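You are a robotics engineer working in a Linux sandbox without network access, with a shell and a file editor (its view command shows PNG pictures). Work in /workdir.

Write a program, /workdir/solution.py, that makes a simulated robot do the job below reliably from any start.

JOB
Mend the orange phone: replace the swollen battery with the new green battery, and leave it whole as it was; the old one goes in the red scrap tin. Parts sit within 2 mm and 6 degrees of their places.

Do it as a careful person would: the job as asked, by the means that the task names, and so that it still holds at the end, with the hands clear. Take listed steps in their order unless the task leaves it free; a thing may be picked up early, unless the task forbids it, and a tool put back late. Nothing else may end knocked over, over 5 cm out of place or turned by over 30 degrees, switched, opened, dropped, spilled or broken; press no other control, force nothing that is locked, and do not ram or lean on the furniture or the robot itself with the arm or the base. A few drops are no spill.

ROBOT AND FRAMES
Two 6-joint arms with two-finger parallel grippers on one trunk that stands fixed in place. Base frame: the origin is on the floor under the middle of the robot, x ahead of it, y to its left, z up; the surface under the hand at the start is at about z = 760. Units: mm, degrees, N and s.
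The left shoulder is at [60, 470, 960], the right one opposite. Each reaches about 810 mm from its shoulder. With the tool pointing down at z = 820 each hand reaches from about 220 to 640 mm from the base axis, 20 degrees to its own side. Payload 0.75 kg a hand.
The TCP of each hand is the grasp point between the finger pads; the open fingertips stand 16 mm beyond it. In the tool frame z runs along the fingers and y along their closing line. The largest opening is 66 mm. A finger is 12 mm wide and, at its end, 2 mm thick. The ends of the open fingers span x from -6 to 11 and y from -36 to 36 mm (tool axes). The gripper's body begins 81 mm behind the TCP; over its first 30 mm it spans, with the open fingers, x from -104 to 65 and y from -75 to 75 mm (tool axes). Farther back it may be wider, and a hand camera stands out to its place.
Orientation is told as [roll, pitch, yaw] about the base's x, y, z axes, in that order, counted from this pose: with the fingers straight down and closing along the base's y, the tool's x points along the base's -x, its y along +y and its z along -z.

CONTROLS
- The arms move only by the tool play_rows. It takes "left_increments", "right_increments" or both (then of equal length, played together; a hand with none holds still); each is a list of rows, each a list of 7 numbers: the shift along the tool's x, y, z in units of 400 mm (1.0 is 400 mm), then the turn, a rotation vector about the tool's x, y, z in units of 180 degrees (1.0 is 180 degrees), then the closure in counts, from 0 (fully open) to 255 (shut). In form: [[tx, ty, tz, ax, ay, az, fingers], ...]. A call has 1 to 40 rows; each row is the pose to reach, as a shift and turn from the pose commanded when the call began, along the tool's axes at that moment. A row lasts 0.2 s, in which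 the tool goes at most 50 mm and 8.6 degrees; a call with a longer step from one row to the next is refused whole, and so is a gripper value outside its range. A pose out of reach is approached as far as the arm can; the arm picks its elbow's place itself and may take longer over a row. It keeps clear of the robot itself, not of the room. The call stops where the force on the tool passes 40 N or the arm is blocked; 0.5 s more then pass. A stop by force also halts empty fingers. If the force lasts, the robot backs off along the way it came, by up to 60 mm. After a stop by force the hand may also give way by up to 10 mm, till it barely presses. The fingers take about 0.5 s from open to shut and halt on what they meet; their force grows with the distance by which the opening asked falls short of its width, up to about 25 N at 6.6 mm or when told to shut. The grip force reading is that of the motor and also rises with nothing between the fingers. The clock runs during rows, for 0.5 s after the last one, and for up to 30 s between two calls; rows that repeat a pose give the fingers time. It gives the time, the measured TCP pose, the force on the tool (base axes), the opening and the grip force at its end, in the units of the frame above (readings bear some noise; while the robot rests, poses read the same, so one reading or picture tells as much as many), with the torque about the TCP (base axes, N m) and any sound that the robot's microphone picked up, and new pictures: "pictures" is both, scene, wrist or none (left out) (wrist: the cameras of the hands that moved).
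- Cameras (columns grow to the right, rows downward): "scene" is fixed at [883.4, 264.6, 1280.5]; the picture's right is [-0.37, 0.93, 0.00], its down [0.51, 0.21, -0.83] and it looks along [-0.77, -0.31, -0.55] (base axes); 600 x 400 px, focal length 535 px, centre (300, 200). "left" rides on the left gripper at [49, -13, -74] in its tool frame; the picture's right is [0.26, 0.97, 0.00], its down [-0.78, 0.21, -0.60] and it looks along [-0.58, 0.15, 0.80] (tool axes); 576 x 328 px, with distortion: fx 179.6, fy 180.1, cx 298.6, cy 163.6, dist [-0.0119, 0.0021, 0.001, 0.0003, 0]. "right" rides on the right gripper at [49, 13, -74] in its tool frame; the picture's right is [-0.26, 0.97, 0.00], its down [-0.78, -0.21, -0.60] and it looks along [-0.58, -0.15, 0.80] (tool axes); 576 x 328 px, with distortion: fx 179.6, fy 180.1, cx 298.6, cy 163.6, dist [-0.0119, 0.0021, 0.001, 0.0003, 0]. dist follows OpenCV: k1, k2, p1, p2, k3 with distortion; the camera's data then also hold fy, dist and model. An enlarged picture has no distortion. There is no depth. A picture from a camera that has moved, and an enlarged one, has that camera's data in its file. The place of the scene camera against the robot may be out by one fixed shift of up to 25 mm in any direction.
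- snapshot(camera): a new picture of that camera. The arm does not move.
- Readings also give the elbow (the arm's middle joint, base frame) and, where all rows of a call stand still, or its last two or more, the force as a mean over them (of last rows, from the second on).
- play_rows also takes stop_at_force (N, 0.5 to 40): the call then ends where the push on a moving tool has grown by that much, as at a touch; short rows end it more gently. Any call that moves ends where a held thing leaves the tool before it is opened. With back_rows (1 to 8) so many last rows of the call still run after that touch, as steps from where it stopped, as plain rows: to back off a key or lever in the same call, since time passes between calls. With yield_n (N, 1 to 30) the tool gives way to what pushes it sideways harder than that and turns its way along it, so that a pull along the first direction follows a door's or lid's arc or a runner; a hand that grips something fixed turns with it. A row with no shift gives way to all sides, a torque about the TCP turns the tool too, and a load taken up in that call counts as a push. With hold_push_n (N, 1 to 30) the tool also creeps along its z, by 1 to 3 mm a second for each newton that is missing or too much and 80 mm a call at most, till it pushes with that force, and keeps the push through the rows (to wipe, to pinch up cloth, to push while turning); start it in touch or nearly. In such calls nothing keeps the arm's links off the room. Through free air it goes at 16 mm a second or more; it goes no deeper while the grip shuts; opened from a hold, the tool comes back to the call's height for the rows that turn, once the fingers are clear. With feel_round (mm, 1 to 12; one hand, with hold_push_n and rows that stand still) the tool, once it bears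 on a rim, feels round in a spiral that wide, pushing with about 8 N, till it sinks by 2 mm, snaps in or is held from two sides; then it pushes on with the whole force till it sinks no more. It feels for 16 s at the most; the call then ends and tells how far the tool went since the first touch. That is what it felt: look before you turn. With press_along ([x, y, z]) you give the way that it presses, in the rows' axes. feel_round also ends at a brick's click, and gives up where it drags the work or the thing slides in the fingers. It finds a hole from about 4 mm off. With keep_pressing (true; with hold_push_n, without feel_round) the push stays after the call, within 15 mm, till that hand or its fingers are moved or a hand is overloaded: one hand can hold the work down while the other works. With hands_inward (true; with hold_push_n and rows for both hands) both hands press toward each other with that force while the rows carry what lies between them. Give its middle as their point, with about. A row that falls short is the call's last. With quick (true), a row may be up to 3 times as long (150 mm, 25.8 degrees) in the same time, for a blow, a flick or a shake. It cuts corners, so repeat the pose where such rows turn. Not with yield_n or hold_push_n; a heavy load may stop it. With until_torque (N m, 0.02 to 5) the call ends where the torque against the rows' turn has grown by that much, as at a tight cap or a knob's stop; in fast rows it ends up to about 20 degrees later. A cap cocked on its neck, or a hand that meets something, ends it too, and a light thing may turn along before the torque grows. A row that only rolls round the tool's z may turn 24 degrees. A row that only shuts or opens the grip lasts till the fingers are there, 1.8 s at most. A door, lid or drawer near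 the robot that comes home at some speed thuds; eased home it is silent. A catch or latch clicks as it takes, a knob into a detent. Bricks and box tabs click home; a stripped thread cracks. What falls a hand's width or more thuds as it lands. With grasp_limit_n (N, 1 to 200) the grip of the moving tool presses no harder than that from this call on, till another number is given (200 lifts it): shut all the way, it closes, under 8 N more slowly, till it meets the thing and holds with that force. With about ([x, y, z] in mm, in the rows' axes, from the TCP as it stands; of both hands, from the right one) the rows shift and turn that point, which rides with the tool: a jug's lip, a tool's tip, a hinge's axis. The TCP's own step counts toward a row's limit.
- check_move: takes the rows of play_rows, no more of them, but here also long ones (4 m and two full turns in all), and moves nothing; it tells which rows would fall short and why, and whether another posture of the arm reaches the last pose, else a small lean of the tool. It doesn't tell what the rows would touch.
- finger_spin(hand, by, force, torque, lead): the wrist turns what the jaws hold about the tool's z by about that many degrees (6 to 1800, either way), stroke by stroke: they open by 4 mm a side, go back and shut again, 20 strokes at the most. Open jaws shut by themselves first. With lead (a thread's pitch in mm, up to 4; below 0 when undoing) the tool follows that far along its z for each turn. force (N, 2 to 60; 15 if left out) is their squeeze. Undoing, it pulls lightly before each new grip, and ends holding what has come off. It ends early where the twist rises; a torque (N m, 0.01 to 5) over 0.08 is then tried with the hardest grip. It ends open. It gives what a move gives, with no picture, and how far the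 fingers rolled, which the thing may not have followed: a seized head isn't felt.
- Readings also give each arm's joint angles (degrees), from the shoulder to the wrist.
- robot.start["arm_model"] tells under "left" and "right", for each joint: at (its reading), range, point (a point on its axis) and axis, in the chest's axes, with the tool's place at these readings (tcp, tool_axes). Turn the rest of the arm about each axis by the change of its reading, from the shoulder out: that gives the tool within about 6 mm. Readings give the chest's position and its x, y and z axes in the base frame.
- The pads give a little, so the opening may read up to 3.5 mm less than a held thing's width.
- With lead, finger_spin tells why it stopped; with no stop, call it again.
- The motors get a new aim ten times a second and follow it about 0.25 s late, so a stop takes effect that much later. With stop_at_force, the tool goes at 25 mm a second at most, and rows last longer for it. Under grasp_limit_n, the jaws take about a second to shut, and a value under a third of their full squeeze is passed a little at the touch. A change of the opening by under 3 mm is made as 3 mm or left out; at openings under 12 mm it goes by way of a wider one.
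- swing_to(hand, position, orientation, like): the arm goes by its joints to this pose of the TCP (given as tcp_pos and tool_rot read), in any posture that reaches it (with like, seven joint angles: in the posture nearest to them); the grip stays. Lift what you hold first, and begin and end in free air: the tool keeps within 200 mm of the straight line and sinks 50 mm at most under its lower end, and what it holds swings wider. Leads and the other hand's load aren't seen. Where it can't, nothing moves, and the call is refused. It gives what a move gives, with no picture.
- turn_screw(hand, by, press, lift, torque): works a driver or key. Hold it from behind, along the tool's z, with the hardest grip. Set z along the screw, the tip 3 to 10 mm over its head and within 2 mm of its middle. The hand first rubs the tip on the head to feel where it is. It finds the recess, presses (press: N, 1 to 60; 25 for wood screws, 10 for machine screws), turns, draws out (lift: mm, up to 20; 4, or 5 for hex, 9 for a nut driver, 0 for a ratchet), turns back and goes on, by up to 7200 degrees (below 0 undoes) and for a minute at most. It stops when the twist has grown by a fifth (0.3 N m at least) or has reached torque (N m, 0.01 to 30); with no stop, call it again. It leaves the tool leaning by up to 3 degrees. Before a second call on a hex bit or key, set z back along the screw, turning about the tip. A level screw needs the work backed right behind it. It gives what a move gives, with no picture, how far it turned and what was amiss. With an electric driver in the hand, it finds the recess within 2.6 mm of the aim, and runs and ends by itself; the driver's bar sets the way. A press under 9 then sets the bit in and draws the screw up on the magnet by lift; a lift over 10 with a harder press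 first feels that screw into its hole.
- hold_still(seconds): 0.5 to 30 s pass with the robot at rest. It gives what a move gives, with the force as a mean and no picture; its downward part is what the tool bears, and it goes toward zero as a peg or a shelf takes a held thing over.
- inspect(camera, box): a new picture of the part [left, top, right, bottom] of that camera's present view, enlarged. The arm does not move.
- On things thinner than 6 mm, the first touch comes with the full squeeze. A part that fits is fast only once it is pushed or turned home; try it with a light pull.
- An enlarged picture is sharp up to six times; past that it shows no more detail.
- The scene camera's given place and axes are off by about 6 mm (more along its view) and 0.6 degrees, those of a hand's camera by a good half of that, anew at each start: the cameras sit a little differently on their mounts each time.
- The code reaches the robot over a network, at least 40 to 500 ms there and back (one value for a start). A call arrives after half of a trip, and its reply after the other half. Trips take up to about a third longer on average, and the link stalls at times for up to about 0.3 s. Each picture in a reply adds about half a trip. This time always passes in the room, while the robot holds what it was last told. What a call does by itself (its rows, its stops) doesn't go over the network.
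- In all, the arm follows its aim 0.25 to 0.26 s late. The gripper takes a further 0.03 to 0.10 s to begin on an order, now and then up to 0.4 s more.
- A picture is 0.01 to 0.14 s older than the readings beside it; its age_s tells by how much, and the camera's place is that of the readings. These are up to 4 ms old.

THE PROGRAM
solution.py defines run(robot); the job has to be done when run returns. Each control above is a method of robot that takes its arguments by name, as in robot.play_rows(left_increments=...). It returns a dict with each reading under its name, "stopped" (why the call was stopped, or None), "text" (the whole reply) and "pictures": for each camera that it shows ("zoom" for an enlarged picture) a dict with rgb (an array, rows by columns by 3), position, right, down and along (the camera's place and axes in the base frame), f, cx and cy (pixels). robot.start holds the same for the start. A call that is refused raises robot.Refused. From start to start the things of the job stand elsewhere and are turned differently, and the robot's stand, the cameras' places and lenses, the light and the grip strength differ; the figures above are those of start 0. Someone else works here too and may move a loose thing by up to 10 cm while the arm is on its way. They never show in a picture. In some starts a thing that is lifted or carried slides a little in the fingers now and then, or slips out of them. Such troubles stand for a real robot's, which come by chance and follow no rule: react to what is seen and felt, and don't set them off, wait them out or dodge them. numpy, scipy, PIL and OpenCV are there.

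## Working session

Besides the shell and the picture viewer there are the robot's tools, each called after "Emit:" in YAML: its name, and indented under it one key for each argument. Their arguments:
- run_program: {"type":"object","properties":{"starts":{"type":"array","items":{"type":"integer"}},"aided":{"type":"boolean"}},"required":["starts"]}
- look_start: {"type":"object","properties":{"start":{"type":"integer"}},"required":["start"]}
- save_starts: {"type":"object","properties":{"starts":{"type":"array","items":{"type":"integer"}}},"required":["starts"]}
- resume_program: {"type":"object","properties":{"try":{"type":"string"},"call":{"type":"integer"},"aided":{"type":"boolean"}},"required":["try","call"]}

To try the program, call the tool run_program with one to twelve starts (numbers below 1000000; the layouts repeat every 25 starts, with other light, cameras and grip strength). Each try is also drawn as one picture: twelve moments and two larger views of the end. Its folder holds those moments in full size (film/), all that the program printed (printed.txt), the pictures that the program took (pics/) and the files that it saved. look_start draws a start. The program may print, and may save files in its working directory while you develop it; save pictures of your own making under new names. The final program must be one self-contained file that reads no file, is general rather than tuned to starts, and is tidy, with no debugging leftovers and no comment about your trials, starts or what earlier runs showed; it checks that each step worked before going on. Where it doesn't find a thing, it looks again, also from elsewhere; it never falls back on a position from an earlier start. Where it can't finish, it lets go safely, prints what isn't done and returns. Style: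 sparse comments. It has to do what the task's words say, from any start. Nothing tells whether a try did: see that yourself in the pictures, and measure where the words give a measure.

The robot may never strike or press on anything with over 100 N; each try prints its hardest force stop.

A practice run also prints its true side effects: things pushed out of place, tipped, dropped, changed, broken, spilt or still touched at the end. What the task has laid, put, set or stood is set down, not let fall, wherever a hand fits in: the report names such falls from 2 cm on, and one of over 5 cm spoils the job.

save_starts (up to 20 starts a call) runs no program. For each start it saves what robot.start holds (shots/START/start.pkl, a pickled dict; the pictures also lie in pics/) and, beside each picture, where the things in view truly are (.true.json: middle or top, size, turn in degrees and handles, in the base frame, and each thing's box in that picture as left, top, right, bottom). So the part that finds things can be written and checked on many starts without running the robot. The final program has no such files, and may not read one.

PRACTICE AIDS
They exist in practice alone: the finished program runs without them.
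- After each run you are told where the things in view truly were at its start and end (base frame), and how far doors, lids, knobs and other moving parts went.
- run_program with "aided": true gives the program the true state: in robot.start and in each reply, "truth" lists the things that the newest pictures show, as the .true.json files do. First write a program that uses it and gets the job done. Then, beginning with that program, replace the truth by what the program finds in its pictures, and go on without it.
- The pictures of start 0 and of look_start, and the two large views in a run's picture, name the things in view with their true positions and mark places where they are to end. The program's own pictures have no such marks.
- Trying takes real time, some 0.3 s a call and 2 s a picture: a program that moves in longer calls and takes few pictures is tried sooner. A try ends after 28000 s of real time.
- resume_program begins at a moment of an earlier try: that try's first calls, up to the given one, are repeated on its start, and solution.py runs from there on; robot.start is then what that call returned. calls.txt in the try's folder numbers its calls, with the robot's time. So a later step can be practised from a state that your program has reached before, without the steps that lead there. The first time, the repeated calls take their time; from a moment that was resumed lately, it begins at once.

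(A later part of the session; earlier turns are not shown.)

```bash
cd /workdir && grep -n -E "Trouble|==|DROPPED|at call|truth|draw|fetch" runs/046_start113/log.txt | cut -c1-230; for n in 110 111 114 116; do echo; echo $n; grep -n -E "Trouble|==|DROPPED|truth|draw" runs/046_start$n/log.txt | cut -c1-170; done
```

```text
1:== find the things  (call 0, t 0.0)
2:   truth: phone [416, 51, 767] y15 t0 | new [458, -59, 779] y22 t0 | door [401, 47, 772] y15 t0
10:== take off the door  (call 15, t 23.3)
11:   truth: phone [416, 51, 767] y15 t0 | new [458, -59, 779] y22 t0 | door [401, 47, 772] y15 t0
14:   fetch phone left [0. 0. 2.5 0. 0. 0. ] 0.25
23:DROPPED phone
24:Trouble: injected drop of the phone
25:   at call 31 [('left', array([355.4,   5.9, 801.4]), 0.0, array([ 0.8, -1.1, -0.3])), ('right', array([ 298.6, -220.5,  964.8]), 65.9, array([ 0.3,  0.1, -1.9]))]
26:   truth: phone [356, 4, 767] y-55 t0 | new [458, -59, 779] y22 t0 | door [347, 16, 772] y-55 t0
28:   fetch phone left [ 0. 0. 3.4 0. -10. 0. ] 0.2
74:Trouble: the door did not come loose
75:   at call 115 [('left', array([349.4,  -5.7, 773.9]), 47.0, array([ -0.6,   3.6, -16.5])), ('right', array([343.8, -44.5, 764.4]), 47.5, array([-1.7, -3.3, 20.8]))]
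76:   truth: phone [344, -16, 770] y266 t3 | new [458, -59, 779] y22 t0 | door [345, -1, 776] y266 t3
101:DROPPED door
102:Trouble: injected drop of the door
103:   at call 170 [('left', array([357. ,  -5.4, 800.7]), 0.0, array([ 2.5, -3.4, -1.6])), ('right', array([ 300.2, -218.4,  966.6]), 65.9, array([ 0.3,  0.3, -1.9]))]
104:   truth: phone [343, -20, 767] y267 t0 | new [458, -59, 779] y22 t0 | door [355, -1, 772] y266 t8
105:   fetch door right [ -8. 0. 0.7 0. 0. 180. ] 0.38
115:DROPPED door
116:Trouble: injected drop of the door
117:   at call 210 [('left', array([301.4, 219.8, 964.8]), 65.9, array([ 2.2, -2.3, -0.3])), ('right', array([352.6, -43.8, 797.6]), 0.0, array([ 3.4,  4.9, -1.2]))]
118:   truth: phone [343, -20, 767] y267 t0 | new [458, -59, 779] y22 t0 | door [371, -44, 771] y-89 t21 | old [343, -10, 769] y267 t0
119:   fetch door right [ -8. 0. 1.6 0. 10. 180. ] 0.19
124:Trouble: the right hand cannot reach there
125:   at call 224 [('left', array([301.4, 219.8, 964.8]), 65.9, array([ 2.2, -2.9, -0.6])), ('right', array([370. , -45.8, 774.1]), 58.9, array([ 5. ,  4.7, -2. ]))]
126:   truth: phone [343, -20, 767] y267 t0 | new [458, -59, 779] y22 t0 | door [371, -44, 771] y-89 t21 | old [343, -10, 769] y267 t0
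129:   draw clear [50. 70. -7.]
132:   drawn [422.7 34.4 760.3] [-5.3 -7.7 2.5]
134:Trouble: the door is not where it was
135:   at call 244 [('left', array([301.4, 220. , 964.8]), 65.9, array([ 2.4, -2.2,  0.1])), ('right', array([425.7,  37.7, 809.6]), 65.6, array([-0.1, -0.2, -1.7]))]
136:   truth: phone [342, -19, 767] y268 t0 | new [458, -59, 779] y22 t0 | door [376, -38, 770] y-89 t18 | old [343, -9, 769] y268 t0
138:   fetch door right [ -8. 0. 1.6 0. -10. 180. ] 2.76
147:Trouble: the fingers do not get to the door
148:   at call 257 [('left', array([301.4, 220. , 964.8]), 65.9, array([ 2.8, -2.2, -0.3])), ('right', array([376.9, -39.5, 770.4]), 57.8, array([ 1.2, -1.7, 13.3]))]
149:   truth: phone [342, -19, 767] y268 t0 | new [458, -58, 779] y21 t0 | door [376, -38, 770] y-89 t18 | old [343, -9, 769] y268 t0
152:   draw clear [30. 60. -7.3]
155:   drawn [413.7 24. 763.9] [ 3.6 -3.2 -1.9]
158:   fetch door left [ -8. 0. 3.2 0. 30. 180. ] 11.19
165:Trouble: the fingers do not get to the door
166:   at call 290 [('left', array([389.9, -35.3, 775.4]), 57.5, array([-1.5,  5.4, 14. ])), ('right', array([ 300.3, -220.1,  965.3]), 65.6, array([2.7, 2.5, 0. ]))]
167:   truth: phone [342, -14, 767] y270 t0 | new [459, -58, 779] y21 t0 | door [379, -30, 769] y-87 t18 | old [342, -4, 769] y270 t0
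170:   draw clear [30. 50. -6.1]
173:   drawn [419.3 22.7 765.1] [ 3.6 -3.1 -2.7]
176:   fetch door left [ -8. 0. 3.2 0. 30. 180. ] 7.01
185:Trouble: the fingers do not get to the door
186:   at call 321 [('left', array([395.3, -30. , 775.2]), 58.1, array([-2.1,  5.7,  9.2])), ('right', array([ 300.3, -220.2,  965.3]), 65.6, array([ 2.2,  3.2, -1.3]))]
187:   truth: phone [343, -11, 767] y-89 t0 | new [459, -58, 779] y21 t0 | door [384, -24, 769] y-84 t18 | old [343, -1, 769] y-89 t0

110
1:== find the things  (call 0, t 0.0)
2:   truth: phone [422, 70, 767] y-46 t0 | new [393, -68, 779] y20 t0 | door [411, 81, 772] y-46 t0
16:== take off the door  (call 19, t 33.8)
17:   truth: phone [422, 70, 767] y-46 t0 | new [393, -68, 779] y20 t0 | door [411, 81, 772] y-46 t0
58:== put the swollen battery in the tin  (call 109, t 163.6)
59:   truth: phone [334, 62, 767] y-85 t0 | new [393, -68, 779] y20 t0 | door [432, 71, 762] y-85 t0 | old [333, 72, 769] y-85 t0
90:== fit the new battery  (call 164, t 246.5)
91:   truth: phone [332, 63, 767] y-86 t0 | new [393, -68, 779] y20 t0 | door [432, 71, 762] y-85 t0 | old [435, 218, 767] y190 t0
101:DROPPED new battery
102:Trouble: injected drop of the new battery
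104:   truth: phone [332, 63, 767] y-86 t0 | new [404, 16, 765] y-64 t10 | door [432, 71, 762] y-85 t0 | old [435, 218, 767] y190 t0
117:DROPPED new battery
118:Trouble: injected drop of the new battery
120:   truth: phone [332, 63, 767] y-86 t0 | new [329, 69, 772] y-87 t0 | door [433, 72, 762] y-84 t0 | old [435, 218, 767] y190 t0
153:== refit the door  (call 277, t 407.1)
154:   truth: phone [334, 64, 767] y-85 t0 | new [333, 74, 769] y-86 t0 | door [433, 72, 762] y-84 t0 | old [435, 218, 767] y190 t0
164:DROPPED door
165:Trouble: injected drop of the door
167:   truth: phone [334, 64, 767] y-85 t0 | new [333, 74, 769] y-86 t0 | door [400, 110, 762] y-85 t0 | old [435, 218, 767] y190 t0
195:== put the phone back  (call 339, t 501.2)
196:   truth: phone [336, 63, 767] y-85 t0 | new [335, 73, 769] y-86 t0 | door [334, 78, 772] y-85 t0 | old [435, 218, 767] y190 t0

111
1:== find the things  (call 0, t 0.0)
2:   truth: phone [343, 28, 767] y8 t0 | new [438, -92, 779] y-12 t0 | door [328, 25, 772] y8 t0
10:== take off the door  (call 15, t 27.0)
11:   truth: phone [343, 28, 767] y8 t0 | new [438, -92, 779] y-12 t0 | door [328, 25, 772] y8 t0
46:DROPPED door
47:Trouble: injected drop of the door
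49:   truth: phone [331, -28, 767] y-87 t0 | new [438, -92, 779] y-12 t0 | door [374, 5, 767] y-86 t11
58:DROPPED door
59:Trouble: injected drop of the door
61:   truth: phone [333, -29, 767] y-82 t0 | new [438, -92, 779] y-12 t0 | door [347, -128, 762] y-88 t0 | old [331, -19, 769] y-82 t0
74:== put the swollen battery in the tin  (call 138, t 195.8)
75:   truth: phone [333, -29, 767] y-82 t0 | new [438, -92, 779] y-12 t0 | door [321, -168, 762] y-88 t0 | old [331, -19, 769] y-82 t0
105:== fit the new battery  (call 203, t 275.1)
106:   truth: phone [333, -31, 767] y-82 t0 | new [438, -92, 779] y-12 t0 | door [321, -168, 762] y-88 t0 | old [387, 178, 767] y214 t0
116:DROPPED new battery
117:Trouble: injected drop of the new battery
119:   truth: phone [333, -31, 767] y-82 t0 | new [406, -58, 771] y-47 t17 | door [321, -168, 762] y-88 t0 | old [387, 178, 767] y214 t0
132:DROPPED new battery
133:Trouble: injected drop of the new battery
135:   truth: phone [333, -31, 767] y-82 t0 | new [391, -36, 767] y-83 t10 | door [321, -168, 762] y-88 t0 | old [387, 178, 767] y214 t0
163:== refit the door  (call 304, t 395.2)
164:   truth: phone [332, -31, 767] y-80 t0 | new [331, -21, 769] y-81 t0 | door [321, -168, 762] y-88 t0 | old [387, 178, 767] y214 t0
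174:DROPPED door
175:Trouble: injected drop of the door
177:   truth: phone [332, -31, 767] y-80 t0 | new [331, -21, 769] y-81 t0 | door [364, -110, 771] y-84 t10 | old [387, 178, 767] y214 t0
190:DROPPED door
191:Trouble: injected drop of the door
193:   truth: phone [332, -31, 767] y-80 t0 | new [331, -21, 769] y-81 t0 | door [385, -31, 767] y-80 t6 | old [387, 178, 767] y214 t0
201:Trouble: the fingers do not get to the door
203:   truth: phone [333, -29, 767] y-80 t0 | new [332, -20, 769] y-81 t0 | door [385, -31, 767] y-80 t6 | old [387, 178, 767] y214 t0
206:   draw clear [10. 30. -5.9]
209:   drawn [404.8 -5.8 769.4] [-3.8 -8.2 12. ]
270:Trouble: the door does not line up
272:   truth: phone [329, -24, 767] y-80 t0 | new [328, -14, 769] y-81 t0 | door [327, -9, 778] y-80 t1 | old [387, 178, 767] y214 t0
300:== put the phone back  (call 552, t 671.5)
301:   truth: phone [331, -20, 767] y-80 t0 | new [329, -10, 769] y-81 t0 | door [329, -5, 772] y-80 t0 | old [387, 178, 767] y214 t0

114
1:== find the things  (call 0, t 0.0)
2:   truth: phone [395, 55, 767] y10 t0 | new [382, -97, 779] y-11 t0 | door [380, 52, 772] y10 t0
14:== take off the door  (call 15, t 23.3)
15:   truth: phone [395, 55, 767] y10 t0 | new [382, -97, 779] y-11 t0 | door [380, 52, 772] y10 t0
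27:DROPPED phone
28:Trouble: injected drop of the phone
30:   truth: phone [371, 47, 767] y-81 t0 | new [382, -97, 779] y-11 t0 | door [369, 62, 772] y-81 t0
50:DROPPED door
51:Trouble: injected drop of the door
53:   truth: phone [371, 49, 767] y-81 t0 | new [382, -97, 779] y-11 t0 | door [398, 63, 772] y-82 t20 | old [369, 59, 769] y-81 t0
67:== put the swollen battery in the tin  (call 118, t 178.6)
68:   truth: phone [371, 49, 767] y-81 t0 | new [382, -97, 779] y-11 t0 | door [457, 63, 762] y-81 t0 | old [369, 59, 769] y-81 t0
98:== fit the new battery  (call 178, t 259.9)
99:   truth: phone [371, 49, 767] y-81 t0 | new [382, -97, 779] y-11 t0 | door [457, 63, 762] y-81 t0 | old [460, 209, 767] y199 t0
109:DROPPED new battery
110:Trouble: injected drop of the new battery
112:   truth: phone [371, 50, 767] y-81 t0 | new [377, -21, 772] y-50 t18 | door [457, 63, 762] y-81 t0 | old [460, 209, 767] y199 t0
116:Trouble: the left hand cannot reach there
118:   truth: phone [371, 50, 767] y-81 t0 | new [377, -21, 772] y-50 t18 | door [457, 63, 762] y-81 t0 | old [460, 209, 767] y199 t0
121:   draw clear [-50. 0. -1.9]
124:   drawn [330.2 -22.3 767.9] [ 2.8 3.5 -1.1]
126:Trouble: the new battery is not where it was
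128:   truth: phone [372, 56, 767] y-84 t0 | new [365, -21, 770] y-32 t27 | door [457, 63, 762] y-81 t0 | old [460, 209, 767] y199 t0
161:== refit the door  (call 298, t 424.6)
162:   truth: phone [373, 56, 767] y-85 t0 | new [372, 66, 769] y-85 t0 | door [457, 63, 762] y-81 t0 | old [460, 209, 767] y199 t0
176:DROPPED door
177:Trouble: injected drop of the door
179:   truth: phone [373, 56, 767] y-85 t0 | new [372, 66, 769] y-85 t0 | door [405, 71, 770] y-76 t20 | old [460, 209, 767] y199 t0
186:Trouble: the door lies elsewhere
188:   truth: phone [373, 56, 767] y-85 t0 | new [372, 66, 769] y-85 t0 | door [504, 80, 762] y-84 t0 | old [460, 209, 767] y199 t0
191:   draw clear [-10. 0. -0.7]
194:   drawn [500. 83.2 767.6] [ 4.5 -2.3 1.3]
209:DROPPED door
210:Trouble: injected drop of the door
212:   truth: phone [373, 56, 767] y-85 t0 | new [372, 66, 769] y-85 t0 | door [408, 74, 770] y-76 t17 | old [460, 209, 767] y199 t0
223:Trouble: the fingers do not get to the door
225:   truth: phone [373, 56, 767] y-85 t0 | new [372, 66, 769] y-85 t0 | door [408, 74, 770] y-76 t17 | old [460, 209, 767] y199 t0
228:   draw clear [ 40. -10. -7.7]
231:   drawn [448.6 67.5 761.8] [-4.3 2.8 2.3]
243:Trouble: the fingers do not get to the door
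245:   truth: phone [373, 56, 767] y-86 t0 | new [372, 66, 769] y-85 t0 | door [412, 73, 769] y-76 t17 | old [460, 209, 767] y199 t0
248:   draw clear [30. 0. -7.3]
251:   drawn [445.3 74.8 763.1] [0. 1.1 1.3]
288:== put the phone back  (call 506, t 732.1)
289:   truth: phone [370, 54, 767] y-84 t0 | new [369, 64, 769] y-84 t0 | door [369, 69, 772] y-84 t0 | old [460, 209, 767] y199 t0

116
1:== find the things  (call 0, t 0.0)
2:   truth: phone [467, 67, 767] y-4 t0 | new [444, -80, 779] y10 t0 | door [452, 68, 772] y-4 t0
10:== take off the door  (call 15, t 28.2)
11:   truth: phone [467, 67, 767] y-4 t0 | new [444, -80, 779] y10 t0 | door [452, 68, 772] y-4 t0
46:DROPPED door
47:Trouble: injected drop of the door
49:   truth: phone [408, 39, 767] y258 t0 | new [444, -80, 779] y10 t0 | door [466, 57, 762] y257 t0 | old [411, 48, 769] y258 t0
57:Trouble: the fingers do not get to the door
59:   truth: phone [410, 36, 767] y258 t1 | new [444, -80, 779] y10 t0 | door [466, 57, 762] y257 t0 | old [412, 45, 769] y258 t1
62:   draw clear [10. 0. 0.1]
65:   drawn [475.7 52.4 768.2] [-5.1 2.3 6.9]
76:DROPPED door
77:Trouble: injected drop of the door
79:   truth: phone [410, 36, 767] y258 t0 | new [444, -80, 779] y10 t0 | door [512, 55, 762] y-81 t0 | old [412, 46, 769] y258 t0
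80:== put the swollen battery in the tin  (call 152, t 229.9)
81:   truth: phone [410, 36, 767] y258 t0 | new [444, -80, 779] y10 t0 | door [512, 55, 762] y-81 t0 | old [412, 46, 769] y258 t0
100:DROPPED swollen battery
101:Trouble: injected drop of the swollen battery
103:   truth: phone [408, 33, 767] y259 t0 | new [444, -80, 779] y10 t0 | door [512, 55, 762] y-81 t0 | old [463, 119, 763] y262 t0
126:== fit the new battery  (call 241, t 364.7)
127:   truth: phone [408, 33, 767] y259 t0 | new [444, -80, 779] y10 t0 | door [512, 55, 762] y-81 t0 | old [524, 203, 767] y236 t0
139:DROPPED new battery
140:Trouble: injected drop of the new battery
142:   truth: phone [408, 33, 767] y259 t0 | new [484, -15, 763] y253 t0 | door [512, 55, 762] y-81 t0 | old [524, 203, 767] y236 t0
172:== refit the door  (call 317, t 468.3)
173:   truth: phone [407, 33, 767] y259 t0 | new [409, 43, 769] y259 t0 | door [512, 55, 762] y-81 t0 | old [524, 203, 767] y236 t0
187:DROPPED door
188:Trouble: injected drop of the door
190:   truth: phone [407, 33, 767] y259 t0 | new [409, 43, 769] y259 t0 | door [435, 46, 769] y260 t14 | old [524, 203, 767] y236 t0
204:DROPPED door
205:Trouble: injected drop of the door
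207:   truth: phone [407, 34, 767] y259 t0 | new [409, 44, 769] y259 t0 | door [454, 40, 769] y261 t14 | old [524, 203, 767] y236 t0
213:Trouble: the left hand cannot reach there
215:   truth: phone [407, 34, 767] y259 t0 | new [409, 44, 769] y259 t0 | door [454, 40, 769] y261 t14 | old [524, 203, 767] y236 t0
218:   draw clear [20. 0. -7.4]
221:   drawn [472.7 31.8 769.2] [-5.7 0.9 10.1]
257:== put the phone back  (call 448, t 650.6)
258:   truth: phone [410, 32, 767] y258 t0 | new [412, 42, 769] y258 t0 | door [413, 47, 772] y259 t0 | old [524, 203, 767] y236 t0
```

```bash
cd /workdir && sed -n 213,262p runs/046_start114/log.txt | cut -c1-200; echo; sed -n 138,190p runs/046_start113/log.txt | cut -c1-200; echo; sed -n 50,58p runs/046_start116/log.txt | cut -c1-200;  sed -n 194,202p runs/046_start111/log.txt | cut -c1-200
```

```text
   #388 scene door MOVED to [410.5 58.6 761.2 -0.4 -0.9 -67.9] from [385.7 59. 760. 0. 0. -87.8] 0
   fetch door left [ -8. 0. 3.2 0. 30. 180. ] 4.1
   #390 left wide door at [410.7 61.3 765.3 -0.3 -0.4 -78.6] tip [ -3.7 -4.2 43.1 -0.3 29.8 -169.4] [[0.86, 0.79]]
   #391 left zoom door at [410.8 61.4 767.7 -16. -0. -78.6] tip [ -3.8 -15.2 38. -18.5 31.8 -178.8] 0.96
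   left settled 1 [-1.6 0.1 1.4] [-0.4 0.2 0.2] F [0.6 0.8 0.4]
   #394 left zoom door at [409.9 60.7 769.1 -17.7 -1.4 -78.8] tip [ -6.7 0.8 11.6 -1.6 29.1 179.8] 0.94
   left settled 1 [-0.6 -0.2 2.4] [ 0.5 -0.5 -0.1] F [-2.1 2.7 7.8]
   #397 left zoom door at [409.9 60.6 769.3 -17.3 -1.9 -78.7] tip [ -7.5 -0.5 5.4 0.2 29.6 -179.9] 0.93
   left settled 0 [-0.6 -0.3 2.3] [ 0.3 0.3 -0.1] F [-2.6 2.1 12.7]
   #399 left zoom door at [409.8 60.4 769. -17.7 -1.4 -78.7] tip [ -7.6 -0.2 5.7 0.2 30.9 -179.8] 0.94
Trouble: the fingers do not get to the door
   at call 399 [('left', array([409.8,  68.3, 774.4]), 58.0, array([-2.6,  2.1, 12.7])), ('right', array([ 299.8, -280.2,  964.3]), 65.8, array([ 2.6,  1.4, -0.4]))]
   truth: phone [373, 56, 767] y-85 t0 | new [372, 66, 769] y-85 t0 | door [408, 74, 770] y-76 t17 | old [460, 209, 767] y199 t0
   #404 left wide door at [410.4 62.7 766. -0.2 -0.4 -78.7] tip [ -3.8 -0.7 65.2 -0. 9.4 -180. ] [[0.89, 0.88]]
   #405 left zoom door at [410.4 62.7 767.7 -16.5 -0.1 -78.8] tip [ -4.1 -18.5 60.6 -16.6 9.3 177.4] 0.96
   draw clear [ 40. -10. -7.7]
   left settled 1 [ 0.6 1.1 -1.3] [ 0.1 0.5 -0.1] F [ 0.4 -0.8 0.9]
   left lowered 2 [ 1.1 -0.1 7. -0.2 -0.2 0. ] F [-0.3 2. 7.6]
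   drawn [448.6 67.5 761.8] [-4.3 2.8 2.3]
   #416 left wide door at [414.6 62.9 763. -0.4 -0.1 -79. ] tip [ 4.1 34.9 46.9 -0. 9.9 -179.7] [[0.7, 0.63]]
   #417 left zoom door at [414.9 62.7 767.9 -17.5 -0.2 -78.6] tip [ 4.2 20.8 50.3 -17.4 9.3 177. ] 0.95
   fetch door left [ -8. 0. 1.6 0. 10. 180. ] 3.06
   #420 left wide door at [415.9 60.8 772.9 -0.5 -1.2 -78.1] tip [ -8.5 -0.1 41.9 17.6 8.3 -177.4] [[0.87, 0.79]]
   #421 left zoom door at [414.9 60.1 768.6 -17.2 -1.1 -78.5] tip [ -9. -12.4 44.5 0.7 8.9 -179.6] 0.96
   left settled 0 [-0.1 -0.6 2.4] [ 0.3 0.2 -0. ] F [0. 0.9 0.8]
   #423 left zoom door at [414.6 59.9 768.6 -18. -0.9 -78.7] tip [ -8.1 -0. 13.5 -0.7 10. 180. ] 0.95
   left settled 2 [ 1.4 -1.3 2. ] [-0.1 -0.1 0.2] F [-5.2 6.8 8.8]
   #427 left zoom door at [414.7 60.1 768.5 -18. -0.8 -78.7] tip [ -9.2 0.4 4. 0.1 10.2 -179.4] 0.95
   left settled 0 [ 1.1 -1.5 2.2] [0. 0.1 0.6] F [-6.4 8.6 11.7]
   #429 left zoom door at [414.8 60.3 768.4 -18.1 -0.9 -78.6] tip [ -9.1 0.5 4.1 0.3 9.7 -179.3] 0.95
Trouble: the fingers do not get to the door
   at call 429 [('left', array([414.8,  69.6, 772. ]), 58.2, array([-6.4,  8.6, 11.7])), ('right', array([ 299.7, -280.3,  964.3]), 65.8, array([2.3, 2. , 0.1]))]
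   truth: phone [373, 56, 767] y-86 t0 | new [372, 66, 769] y-85 t0 | door [412, 73, 769] y-76 t17 | old [460, 209, 767] y199 t0
   #434 left wide door at [414.5 61.4 765.6 -0.3 0.3 -78.7] tip [ -7. 0.8 65.1 -0.5 0.3 -179.8] [[0.91, 0.86]]
   #435 left zoom door at [414.5 61.2 767.3 -17.1 0.4 -78.6] tip [ -7.3 -17.6 60.9 -17.3 0.4 -180. ] 0.98
   draw clear [30. 0. -7.3]
   left settled 4 [ 0.2 0.2 -1.2] [0.1 0.1 0.1] F [-0.6 -0.6 -1.5]
   left lowered 7 [ 1.4 -0.6 6.2 -0.3 -0.3 0.1] F [ 0.2 1. 12.9]
   drawn [445.3 74.8 763.1] [0. 1.1 1.3]
   #454 left wide door at [419.4 62.7 762.3 -0.5 0.3 -78.1] tip [ -4.9 28.4 50.7 -0.9 0.6 179.9] [[0.77, 0.57]]
   #455 left zoom door at [419.6 62.3 767.3 -15.1 -0.2 -77.4] tip [ -4.5 15.9 51.4 -15.5 -0.1 179.2] 1.0
   fetch door left [ -8. 0. 0.7 0. 0. 180. ] 4.07
   #458 left wide door at [420.7 60.2 771.7 -0.4 0.4 -78. ] tip [ -9.1 -0.9 41.9 14.6 0.6 -179.5] [[0.9, 0.83]]
   #459 left zoom door at [419.9 60. 767.8 -15.4 -1. -77.4] tip [ -8. -11.9 44.4 -0.4 -0.8 -179.9] 1.0
   left settled 1 [ 0. -0.1 0.5] [0.2 0.2 0. ] F [ 2.3 -2.6 -0.7]
   #462 left zoom door at [420. 60.4 767.5 -15.6 -0.7 -77.5] tip [ -7.7 -0.4 11.8 -0.1 0.1 -179.9] 0.99
   left settled 2 [ 0.8 -1.6 1.4] [-0. -0. 0.2] F [-6.1 6.9 6.2]
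   #466 left zoom door at [420.2 60.2 767.3 -15.9 -0.5 -77.6] tip [ -9. 0.9 2.6 -0.2 0.2 -179.3] 0.98
   left settled 0 [ 1.1 -1.4 1.5] [-0. -0.2 0.7] F [-6.2 7.4 6.4]
   #468 left zoom door at [420.2 60.2 767.3 -15.8 -0.6 -77.6] tip [ -9.1 0.9 2.6 -0. 0.1 -179.4] 0.98

   fetch door right [ -8. 0. 1.6 0. -10. 180. ] 2.76
   #248 right wide door at [374.4 -46.2 757.5 -0.1 0. -96. ] tip [ -4.3 -5.7 50.1 0. -10. -174.3] [[0.79, 0.77], [0.67, 0.45]]
   #249 right zoom door at [373.3 -48.8 766. -16.4 0.6 -95.6] tip [ -7.6 -16.2 38.5 -16.3 -7.6 -172.2] 0.82
   right settled 1 [ 1.2 -1.9 1.5] [ 0.3 -0.1 -0.3] F [ 1. -0.1 0.7]
   #252 right zoom door at [374.2 -49.1 765.7 -16.8 -1.1 -95.7] tip [ -8.9 0.2 13.3 -0.5 -12. -179.5] 0.88
   right settled 1 [ 1.2 -1.7 4.7] [ 0.6 -0.2 -0. ] F [-4.2 -4.8 6.7]
   #255 right zoom door at [373.3 -48.9 765. -16.8 -1.2 -95.7] tip [ -9. 1. 7.4 -0.1 -10.6 179.9] 0.9
   right settled 0 [ 1.8 -2.1 4. ] [ 0.5 -0.2 -0.2] F [ 1.2 -1.7 13.3]
   #257 right zoom door at [373.3 -49.2 765. -16.8 -1.3 -95.6] tip [ -9.9 0.9 6.1 -0.2 -10.6 180. ] 0.89
Trouble: the fingers do not get to the door
   at call 257 [('left', array([301.4, 220. , 964.8]), 65.9, array([ 2.8, -2.2, -0.3])), ('right', array([376.9, -39.5, 770.4]), 57.8, array([ 1.2, -1.7, 13.3]))]
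   truth: phone [342, -19, 767] y268 t0 | new [458, -58, 779] y21 t0 | door [376, -38, 770] y-89 t18 | old [343, -9, 769] y268 t0
   #262 left wide door at [382.5 -51.9 762.6 0. -0.3 -85.6] tip [-12.6 -6.6 63.5 -0. 29. 169.6] [[0.87, 0.69], [0.65, 0.51]]
   #263 left zoom door at [382.4 -51.8 767.3 -15.7 -0.3 -85.8] tip [-12.5 -22.3 54.8 -17.2 25.1 161.9] 0.82
   draw clear [30. 60. -7.3]
   left settled 1 [ 2. -0.1 -1.5] [ 0.5 -0. -0.1] F [-2.1 2.6 0.8]
   left lowered 8 [ 0.4 -0. 8.5 -0.4 -0.2 -0.5] F [ 0. 2. 12.6]
   drawn [413.7 24. 763.9] [ 3.6 -3.2 -1.9]
   #280 left wide door at [391.4 -46.1 772.2 -0.7 0.2 -83.9] tip [-67.4 30.4 39.3 -1.7 29.3 166.4] [[0.74, 0.78]]
   #281 left zoom door at [390.3 -46.7 768.4 -16.3 0.1 -83.7] tip [-67.8 18.9 50.2 -18.3 24.5 158.7] 0.86
   fetch door left [ -8. 0. 3.2 0. 30. 180. ] 11.19
   #284 left wide door at [387.6 -45. 773.8 -1. 0.1 -84.4] tip [ -5.7 3.7 41.3 17.3 28.5 -170.9] [[0.86, 0.67]]
   #285 left zoom door at [386.4 -45.1 769.3 -16.8 -0.2 -84.1] tip [ -5.4 -7.9 45.4 -0.8 29.3 -180. ] 0.88
   left settled 0 [ 1.1 -1.9 2.5] [ 0.5 -0.1 -0.1] F [ 0.6 -0.2 0.9]
   #287 left zoom door at [386.7 -44.9 769.8 -17. -0.8 -83.9] tip [ -9. 0.7 13.5 -0.4 28.9 179.8] 0.85
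   left settled 1 [ 0.5 -3.5 2.6] [0.3 0.1 0.1] F [-1.5 5.4 14. ]
   #290 left zoom door at [387.6 -45.1 769.6 -16.8 -0.3 -83.9] tip [ -9.4 1.6 6.5 0.5 31. -179.5] 0.85
Trouble: the fingers do not get to the door
   at call 290 [('left', array([389.9, -35.3, 775.4]), 57.5, array([-1.5,  5.4, 14. ])), ('right', array([ 300.3, -220.1,  965.3]), 65.6, array([2.7, 2.5, 0. ]))]
   truth: phone [342, -14, 767] y270 t0 | new [459, -58, 779] y21 t0 | door [379, -30, 769] y-87 t18 | old [342, -4, 769] y270 t0
   #295 left wide door at [386.1 -43.5 763.1 -0. -0.2 -83.5] tip [ -6.3 2.4 67.1 -0.4 29.3 179.1] [[0.85, 0.75], [0.61, 0.52], [0.59, 0.51]]
   #296 left zoom door at [385.9 -43.3 766.1 -16.1 -0.3 -83.6] tip [ -6.1 -15.2 62.4 -18.6 27.8 170.5] 0.88
   draw clear [30. 50. -6.1]
   left settled 0 [-0.4 -1.3 1.7] [0.6 0.1 0. ] F [ 1.1 -0.5 1.1]
   left lowered 4 [ 1.7 0.2 9.1 -0. -0.1 0.4] F [-2.5 4.1 6.3]
   drawn [419.3 22.7 765.1] [ 3.6 -3.1 -2.7]
   #308 left wide door at [396.1 -39. 769.8 -0.8 0.4 -80.8] tip [-56.2 33.3 43.3 -1.7 29.7 176. ] [[0.79, 0.71]]
   #309 left zoom door at [395.2 -39.5 767.3 -16.5 -0.3 -80.6] tip [-55.9 20.5 54. -19.2 26.7 167.6] 0.88
   fetch door left [ -8. 0. 3.2 0. 30. 180. ] 7.01
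   #312 left wide door at [393. -39.2 774. -0.9 0.2 -81.3] tip [ -8.9 1.4 37.7 17.9 28.4 -170.6] [[0.85, 0.66]]
   #313 left zoom door at [391.7 -39.1 769.5 -17. -1. -80.9] tip [ -7.7 -9.3 41.4 -0.4 28.5 -179.5] 0.87
   left settled 1 [-0.6 -1.5 0.4] [-0.2 -0.3 -0.3] F [ 1.1 -1.6 1.3]
   #316 left zoom door at [392. -38.7 769.7 -17. -0.5 -81. ] tip [ -7.4 1.1 11.5 -0.2 30.6 179.4] 0.85
   left settled 1 [-0.6 -3.5 2.5] [-0.5 -0.2 0.2] F [-4.8 6.6 8.3]
   #319 left zoom door at [392.6 -38.7 769.4 -16.8 -0.6 -80.8] tip [ -8.1 2.1 6.8 0.5 30.3 -179.3] 0.85
   left settled 0 [-0.4 -3.1 2.8] [-0.2 0.4 0.5] F [-2.1 5.7 9.2]
   #321 left zoom door at [392.7 -38.9 769.4 -16.9 -0.2 -80.7] tip [ -8.3 2.1 6.7 0.3 30.6 -179.6] 0.86
Trouble: the fingers do not get to the door
   at call 321 [('left', array([395.3, -30. , 775.2]), 58.1, array([-2.1,  5.7,  9.2])), ('right', array([ 300.3, -220.2,  965.3]), 65.6, array([ 2.2,  3.2, -1.3]))]
   truth: phone [343, -11, 767] y-89 t0 | new [459, -58, 779] y21 t0 | door [384, -24, 769] y-84 t18 | old [343, -1, 769] y-89 t0
Not done: take off the door, put the swollen battery in the tin, fit the new battery, refit the door, put the phone back

   fetch door left [ -8. 0. 2.4 0. 20. 180. ] 6.36
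   #99 left wide door at [ 463. 41.3 761.3 -0.1 -1.2 -100.5] tip [ -6.1 -0.5 45. 0.2 18.7 179.7] [[0.98, 0.93]]
   #100 left zoom door at [ 463.2 41.1 760.2 0.1 0.3 -100.4] tip [ -7.4 -0.6 45.9 0.4 20.2 179.7] 1.0
   left settled 0 [ 1.7 1.6 -0. ] [ 0.4 0.5 -0.3] F [-2.1 1.3 1.1]
   #102 left zoom door at [ 462.5 41.4 760.3 0.4 0.2 -100.5] tip [ -9.5 -0.9 10.9 1. 19.6 -179.8] 1.0
   left settled 0 [-1.3 -2.6 8.4] [ 0.6 0.8 -0.2] F [ 0.9 0.9 11.7]
   #104 left zoom door at [ 462.7 41.2 760.5 -0. 0.1 -100.5] tip [ -6.9 2.4 10.6 -0.5 20.3 -179.7] 1.0
Trouble: the fingers do not get to the door
   at call 104 [('left', array([466.3,  47.5, 771.1]), 59.6, array([ 0.9,  0.9, 11.7])), ('right', array([ 299.6, -281. ,  963.3]), 65.9, array([2. , 1.4, 0.4]))]
   fetch door right [ -8. 0. 0.7 0. 0. 180. ] 3.71
   #358 right wide door at [394.4 -50.4 762.3 0.6 0.1 -74.9] tip [-10.2 2.1 41.7 0.9 0.1 179.1] [[0.9, 0.71]]
   #359 right zoom door at [392.7 -52. 768.5 2.9 -5.4 -76.1] tip [ -7.9 5.2 36.2 3.1 -5.4 -179.9] 0.93
   right settled 1 [ 1.1 1.3 -1.6] [-0.1 0.1 0.1] F [-0.4 -0.1 2. ]
   #362 right zoom door at [393.6 -51. 769.6 3.4 -5.2 -76.1] tip [ -8.6 -2.4 8.4 0.7 0.3 -179.9] 0.92
   right settled 1 [2.5 0.1 5.6] [-0.1 0.3 0.4] F [-3.2 -2.6 15.8]
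   #365 right zoom door at [394.1 -51.1 769.8 4. -5. -76. ] tip [ -10.3 -0.2 6.4 0.5 0.2 -179.4] 0.92
Trouble: the fingers do not get to the door
   at call 365 [('left', array([300.2, 281.7, 965.4]), 65.9, array([ 1.6, -2. , -0.2])), ('right', array([390.9, -40.8, 775.2]), 59.5, array([-3.2, -2.6, 15.8]))]
```

View /workdir/runs/046_start111/film.png

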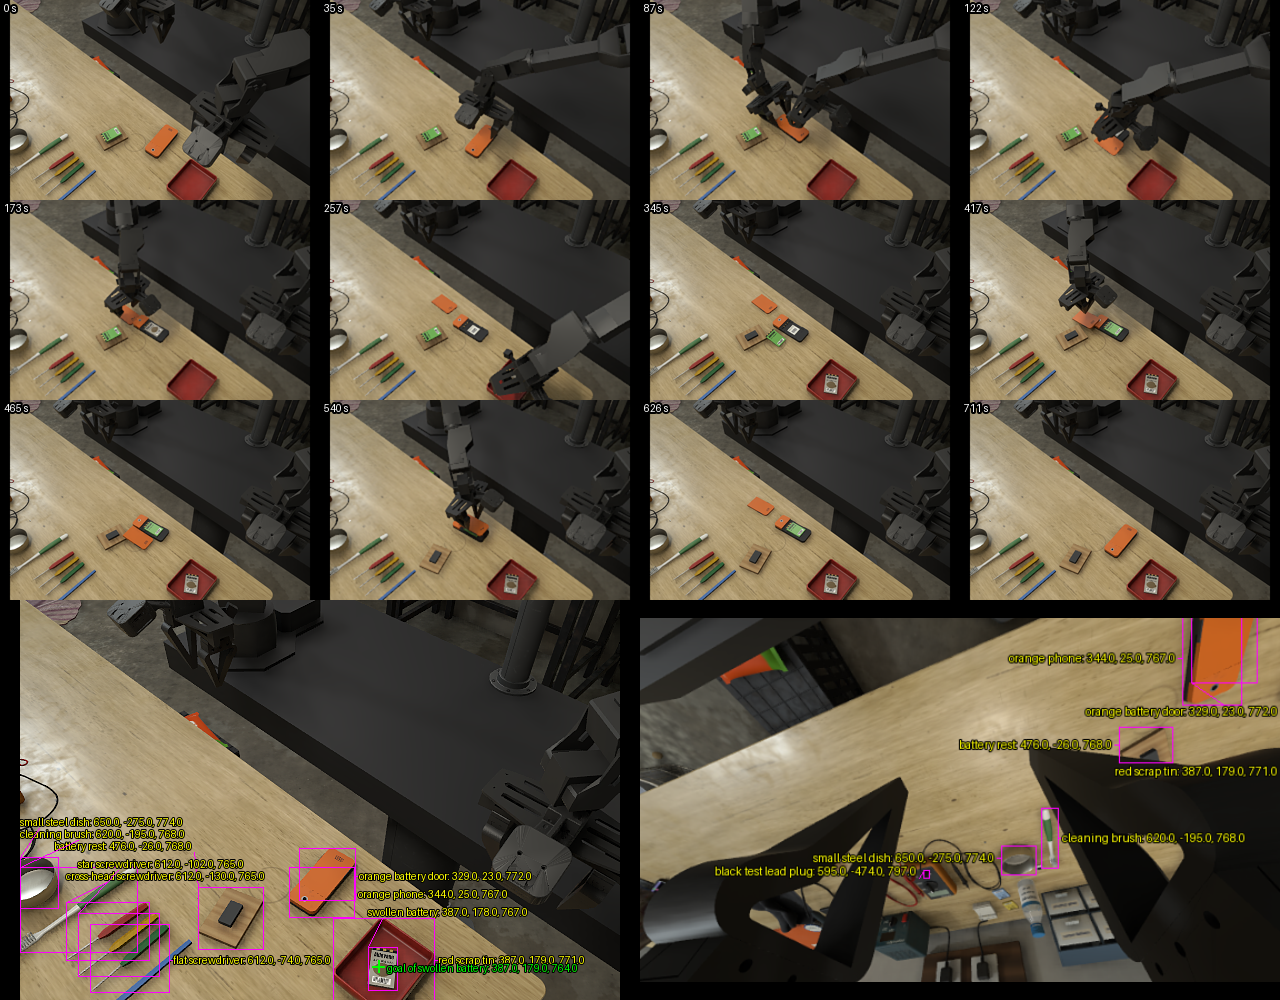

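```bash
cd /workdir && sed -n 163,272p runs/046_start111/log.txt | cut -c1-190
```

```text
== refit the door  (call 304, t 395.2)
   truth: phone [332, -31, 767] y-80 t0 | new [331, -21, 769] y-81 t0 | door [321, -168, 762] y-88 t0 | old [387, 178, 767] y214 t0
CHECKPOINT steprefitdoor 304
   fetch door right [ -8. 0. 0.7 0. 0. 180. ] 0.2
   #307 right wide door at [ 327. -188.9 764.1 -0.4 0.3 -82.4] tip [ -9. 1.2 48.9 0.2 1.1 179.9] [[0.97, 1.0]]
   #308 right zoom door at [ 327. -188.9 764.1 -0.5 -0.1 -82.4] tip [ -8.7 1.1 49.1 0.1 0.7 179.8] 1.0
   right settled 1 [ 1.2 -0.1 0.7] [ 0.2 -0. -0. ] F [0.1 0.2 0.9]
   #311 right zoom door at [ 327.1 -188.5 763.8 -0.6 0.2 -82.1] tip [ -8.9 -0. 11.9 -0.2 0.2 179.7] 0.95
   right settled 3 [-0.8 0.1 -0.4] [ 0. -0. 0.1] F [1.7 1.7 1.3]
   #315 right zoom door at [ 326.9 -188.9 763.8 -0.8 0.5 -82. ] tip [ -7.6 0.2 0.3 -0.2 0.2 180. ] 0.98
   #317 right zoom door at [ 327. -188.9 763.9 -0.8 0.5 -82. ] tip [ -7.8 -0.1 0.2 -0.4 0.3 -180. ] 0.94
DROPPED door
Trouble: injected drop of the door
   at call 322 [('left', array([300.3, 281.7, 965.4]), 65.9, array([ 2.2, -1.8, -0.2])), ('right', array([ 368.5, -120.3,  798. ]), 0.0, array([-1.5, -2.1,  0.5]))]
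   truth: phone [332, -31, 767] y-80 t0 | new [331, -21, 769] y-81 t0 | door [364, -110, 771] y-84 t10 | old [387, 178, 767] y214 t0
   fetch door right [ -8. 0. 1.6 0. 10. 180. ] 3.56
   #331 right wide door at [ 373.2 -129.6 768.7 0.1 0.3 -82.5] tip [ -11.1 -4. 37.7 0.3 10. -176.1] [[0.7, 0.55]]
   #332 right zoom door at [ 372.6 -129.5 771.3 -4.3 9.3 -79.6] tip [-16.5 -5.4 32.6 -4.2 19.1 179.5] 0.99
   right settled 1 [-0.5 0.1 1.3] [ 0.3 0. -0.2] F [1.3 0.6 1.5]
   #335 right zoom door at [ 370.2 -131.1 769.2 -4.6 9.1 -79.4] tip [ -9.1 2.3 14.5 -0.4 9.5 179.6] 0.89
   right settled 2 [-0.9 -0.1 1.5] [-0.2 -0.2 -0. ] F [-2.7 -5.9 7.8]
   #339 right zoom door at [ 370.6 -130.9 769.3 -4.5 9.1 -79.3] tip [ -7.2 -0.4 3.1 -0. 10.2 179.7] 0.89
   right settled 0 [-0.6 0. 1.5] [-0.2 -0. -0.3] F [-3.8 -4.5 9.4]
   #341 right zoom door at [ 370.5 -130.9 769.3 -4.2 9.2 -79.3] tip [ -7.7 -0. 3.2 0.3 10.1 179.6] 0.89
   right settled 0 [-0.4 -0.5 1.6] [-0.2 0.3 -0.4] F [-2.6 -3.2 10.6]
   #343 right zoom door at [ 370.5 -131. 769.5 -4.7 9.2 -79.3] tip [ -8. 0.3 3. -0.3 10.1 179.6] 0.89
   #345 right zoom door at [ 372. -130.6 769.5 -5. 9.5 -79.1] tip [ -8. -0.1 2. -0.9 10.3 179.6] 0.87
DROPPED door
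Trouble: injected drop of the door
   at call 350 [('left', array([300.2, 281.7, 965.4]), 65.9, array([ 2.2, -1.8,  0. ])), ('right', array([392.5, -43.1, 797.7]), 0.0, array([-2.6, -4.5,  0.5]))]
   truth: phone [332, -31, 767] y-80 t0 | new [331, -21, 769] y-81 t0 | door [385, -31, 767] y-80 t6 | old [387, 178, 767] y214 t0
   fetch door right [ -8. 0. 0.7 0. 0. 180. ] 3.71
   #358 right wide door at [394.4 -50.4 762.3 0.6 0.1 -74.9] tip [-10.2 2.1 41.7 0.9 0.1 179.1] [[0.9, 0.71]]
   #359 right zoom door at [392.7 -52. 768.5 2.9 -5.4 -76.1] tip [ -7.9 5.2 36.2 3.1 -5.4 -179.9] 0.93
   right settled 1 [ 1.1 1.3 -1.6] [-0.1 0.1 0.1] F [-0.4 -0.1 2. ]
   #362 right zoom door at [393.6 -51. 769.6 3.4 -5.2 -76.1] tip [ -8.6 -2.4 8.4 0.7 0.3 -179.9] 0.92
   right settled 1 [2.5 0.1 5.6] [-0.1 0.3 0.4] F [-3.2 -2.6 15.8]
   #365 right zoom door at [394.1 -51.1 769.8 4. -5. -76. ] tip [ -10.3 -0.2 6.4 0.5 0.2 -179.4] 0.92
Trouble: the fingers do not get to the door
   at call 365 [('left', array([300.2, 281.7, 965.4]), 65.9, array([ 1.6, -2. , -0.2])), ('right', array([390.9, -40.8, 775.2]), 59.5, array([-3.2, -2.6, 15.8]))]
   truth: phone [333, -29, 767] y-80 t0 | new [332, -20, 769] y-81 t0 | door [385, -31, 767] y-80 t6 | old [387, 178, 767] y214 t0
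   #370 right wide door at [391.3 -54.7 765.5 0.9 -0.4 -75.3] tip [-10.8 5.7 65.8 1.3 -10.5 178.9] [[0.83, 0.79]]
   #371 right zoom door at [390.4 -52.1 765.9 2.8 -5. -75.8] tip [ -2.9 8. 65.6 3.3 -15. 178.8] 1.0
   draw clear [10. 30. -5.9]
   right settled 1 [ 0.4 0.5 -0.3] [-0.2 0.2 -0.2] F [ 0.5 -0.3 2.5]
   right lowered 4 [-0.2 0.3 6.8 0. 0. 0. ] F [-4.2 -5. 6.4]
   drawn [404.8 -5.8 769.4] [-3.8 -8.2 12. ]
   #384 right wide door at [417.2 -18.5 761.7 1.4 -0.9 -41.2] tip [-18.8 4.2 52.7 1.7 -10.3 143.8] [[0.96, 0.89]]
   #385 right zoom door at [416.9 -18.9 764.4 2.9 -4.7 -41.5] tip [-15.5 5.8 51. 5.2 -12.5 143.2] 0.97
   fetch door right [ -8. 0. 1.6 0. -10. 180. ] 1.1
   #388 right wide door at [419.5 -21.6 766.6 0.7 -1.1 -41.7] tip [ -11. 0.3 42.3 -1.9 -6.7 -179.5] [[0.97, 0.79]]
   #389 right zoom door at [417.4 -19.6 766.4 3. -5.1 -41.8] tip [ -5.1 2. 42.8 0.5 -10.7 -179.9] 1.0
   right settled 0 [0.8 0.2 2.8] [-0.2 0.2 0.1] F [1. 0.3 0.8]
   #391 right zoom door at [417.3 -19.8 766.4 3.1 -4.9 -41.5] tip [ -8.7 0.2 13.9 0.4 -9.8 179.8] 1.0
   right settled 9 [ 0.5 -0.2 -0.5] [ 0.2 -0.3 0.2] F [ 4.9 5.8 -2.1]
   #401 right zoom door at [417. -19.7 766.3 3.1 -4.9 -41.4] tip [ -8.2 0.4 1.2 -0.4 -9.9 -179.9] 0.99
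   #403 right zoom door at [417.1 -19.5 766.6 3.2 -4.9 -41.3] tip [ -8.2 -0.1 1. -0.2 -9.9 -180. ] 1.0
   #406 right held door at [423.3 -59.9 796.7 0.4 0. -75. ] tip [ -8.2 -0.1 0.9 -0. -9.9 -180. ] 0.98
   #406 right wide phone at [335.6 -42.8 762.7 1.3 0.8 -75.3] tip [ 30.2 81. 33.5 0.9 -9. -179.9] [[0.59, 0.94]]
   #407 right held door at [423.3 -60. 796.6 0.4 0. -75. ] tip [ -8.2 -0.1 1. 0. -9.8 -180. ] 0.86
   #407 right zoom phone at [335.9 -42.8 762.9 0.9 1. -75.3] tip [ 29.9 80.5 34. 0.4 -8.9 -179.7] 0.96
   right settled 1 [-0.3 0.8 0.1] [-0.2 0.1 -0.1] F [0.4 1.1 1.3]
   #412 right held door at [334.2 -40.8 781.1 0.7 0.8 -75.4] tip [ -8.2 -0. 1.1 -0. -9.8 180. ] 0.87
   #412 right zoom phone at [336.8 -35.2 760. 0.7 0.9 -74.3] tip [ -3.8 -3.6 22.2 0. -9.8 178.9] 0.98
   right settled 9 [ 0.4 0. -0.6] [-0. -0. -0.2] F [-2.7 -3.1 0.2]
   #422 right held door at [336.2 -33.7 772.5 0.7 0.9 -74.6] tip [ -8.2 -0.1 1.1 -0. -9.8 -180. ] 0.94
   #422 right zoom phone at [336.2 -35.2 759.7 0.6 0.9 -73.8] tip [ -9.9 0.6 13.9 -0.1 -9.8 179.3] 0.84
   right lowered 3 [ 0. 2. 3.2 0.4 -0. -0. ] F [ 0.1 -1. 10.9]
   #427 right held door at [335.5 -31. 768.6 0.8 0.3 -73.9] tip [ -6.5 -0.1 1.4 -0. -10.8 180. ] 0.89
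   #427 right zoom phone at [335.5 -33.4 759.6 0.5 0.8 -74.2] tip [ -8.9 0.6 10.3 -0.3 -10.3 -179.7] 0.94
   misfit [-2.4 0.7 -0. 0.3 -0.5 0.3]
   #429 right held door at [334.6 -34.5 774.3 0.3 1.5 -74.2] tip [ -8.2 -0.1 1.1 -0. -9.8 180. ] 0.92
   #429 right zoom phone at [334.9 -33.8 759.4 0.4 0.8 -74. ] tip [ -7.8 -0.4 16. 0.1 -10.5 179.8] 0.96
   right settled 3 [ 0.1 -0.5 0.2] [-0.2 0.1 0.2] F [ 2.2 2.4 -1.6]
   #433 right held door at [334.9 -32.2 772.6 0.3 0.6 -73.8] tip [ -8.2 -0. 1.1 -0. -9.8 179.9] 0.95
   #433 right zoom phone at [335. -33.9 760.1 0.4 0.8 -73.8] tip [-10. 0.5 13.6 0.1 -9.6 179.9] 0.95
   right lowered 6 [ 0.1 0.5 3.2 0. 0.1 -0.1] F [-2.2 -2.4 6.7]
   #441 right held door at [334.4 -31.2 769. 0.3 0. -73.8] tip [ -6.3 -0. 1.5 -0. -10.7 179.9] 0.86
   #441 right zoom phone at [334.9 -33.1 759.8 0.3 0.8 -73.5] tip [ -8.5 0.1 10.6 -0. -9.9 179.6] 0.98
   misfit [-2.1 0.1 0.1 0. -0.7 -0.4]
   #443 right held door at [335.6 -32.6 774.6 0.3 1.6 -73.7] tip [ -8.1 -0. 1.1 -0. -9.7 -180. ] 0.9
   #443 right zoom phone at [334.5 -33. 759.4 0.2 0.7 -73.5] tip [ -8.4 1.1 16.4 -0.1 -10.6 179.8] 0.98
   right settled 11 [-0.6 0.1 0.6] [ 0.1 0.1 -0.1] F [-1.8 -4.2 0.5]
   #455 right held door at [334.2 -32.3 773. 0.1 0.8 -73.6] tip [ -8.1 -0. 1.1 -0. -9.8 180. ] 0.91
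   #455 right zoom phone at [334.8 -33. 759.9 0.1 0.6 -73.5] tip [ -9.1 -0.4 14.2 -0. -9.9 179.9] 0.98
   right lowered 5 [ 0.3 0.8 3.3 0.3 0.1 -0.1] F [-0.4 1.1 7.9]
   #462 right held door at [334.5 -30.2 768.9 0.1 0.1 -73.6] tip [ -6.4 -0. 1.5 -0. -10.7 180. ] 0.88
   #462 right zoom phone at [334.8 -32.3 759.7 0.1 0.6 -73.7] tip [ -8.7 0.3 10.6 -0.1 -10.1 -179.9] 0.98
   misfit [-2.3 0.3 0.2 0. -0.5 0.1]
   #464 right held door at [335.2 -32. 775.5 0.1 1.5 -73.6] tip [ -8.2 -0.1 1.1 -0. -9.7 -180. ] 0.91
   #464 right zoom phone at [334.6 -32.4 759.6 0. 0.5 -73.8] tip [ -8.5 0.6 17.1 -0.1 -10.7 -179.7] 0.98
   right settled 2 [0.4 0.5 0.3] [0.1 0. 0.3] F [-1.2 -3.2 1.2]
   #467 right held door at [333.6 -30.7 772.8 0. 0.6 -73.5] tip [ -8.2 -0. 1.1 -0. -9.7 -180. ] 0.94
   #467 right zoom phone at [334.9 -32.1 759.9 0. 0.5 -73.7] tip [ -10. -0.9 14. -0. -9.8 -179.8] 0.95
   right lowered 3 [ 0. 1.3 3.4 0.4 -0.1 -0.2] F [ 0.6 -0.9 6.5]
   #472 right held door at [334.3 -28.6 768.9 0.2 0.2 -74. ] tip [ -6.4 -0.1 1.5 -0. -10.4 180. ] 0.88
   #472 right zoom phone at [334.3 -30.9 759.7 -0. 0.5 -74.8] tip [ -8.7 0.4 10.6 -0.2 -10.1 -179.1] 0.98
   misfit [-2.3 0.6 0.2 0.2 -0.3 0.9]
   #474 right held door at [333.8 -31.4 773.5 -0.4 1.1 -75. ] tip [ -8. -0. 1.1 -0. -9.5 179.9] 0.91
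   #474 right zoom phone at [333.4 -31.9 759.5 -0.1 0.5 -74.6] tip [ -8.5 0.5 15.2 0.3 -10.2 179.5] 0.98
   right settled 9 [-0.2 0.2 -0.7] [-0.2 0.2 -0.1] F [-1.6 -3. 0.5]
   #484 right held door at [332.9 -31.1 772. -0.3 0.1 -74.7] tip [ -8.3 -0. 1. -0. -9.8 179.9] 0.78
   #484 right zoom phone at [332.1 -31.5 759.8 -0.1 0.4 -74. ] tip [ -8.5 0.9 13.1 0.2 -9.4 179.2] 0.98
   right lowered 4 [ 1.4 0.8 3.4 0.4 -0.1 -0.1] F [-1.3 -0.6 7. ]
   #490 right held door at [332.9 -28.3 768.9 0.2 -0.3 -74.1] tip [ -6.4 -0.1 1.5 -0. -10.9 179.9] 0.9
   #490 right zoom phone at [333.1 -30.7 759.5 -0.1 0.4 -74.4] tip [ -8.8 0.3 10.8 -0.3 -10.2 -179.7] 0.98
   misfit [-2.4 0.4 0.4 0.3 -0.7 0.3]
Trouble: the door does not line up
   at call 491 [('left', array([300.4, 281.9, 965.5]), 65.9, array([ 2. , -1.9,  0.5])), ('right', array([331.2, -22.6, 775.6]), 47.0, array([ 2. ,  3.2, -1.8]))]
   truth: phone [329, -24, 767] y-80 t0 | new [328, -14, 769] y-81 t0 | door [327, -9, 778] y-80 t1 | old [387, 178, 767] y214 t0
```

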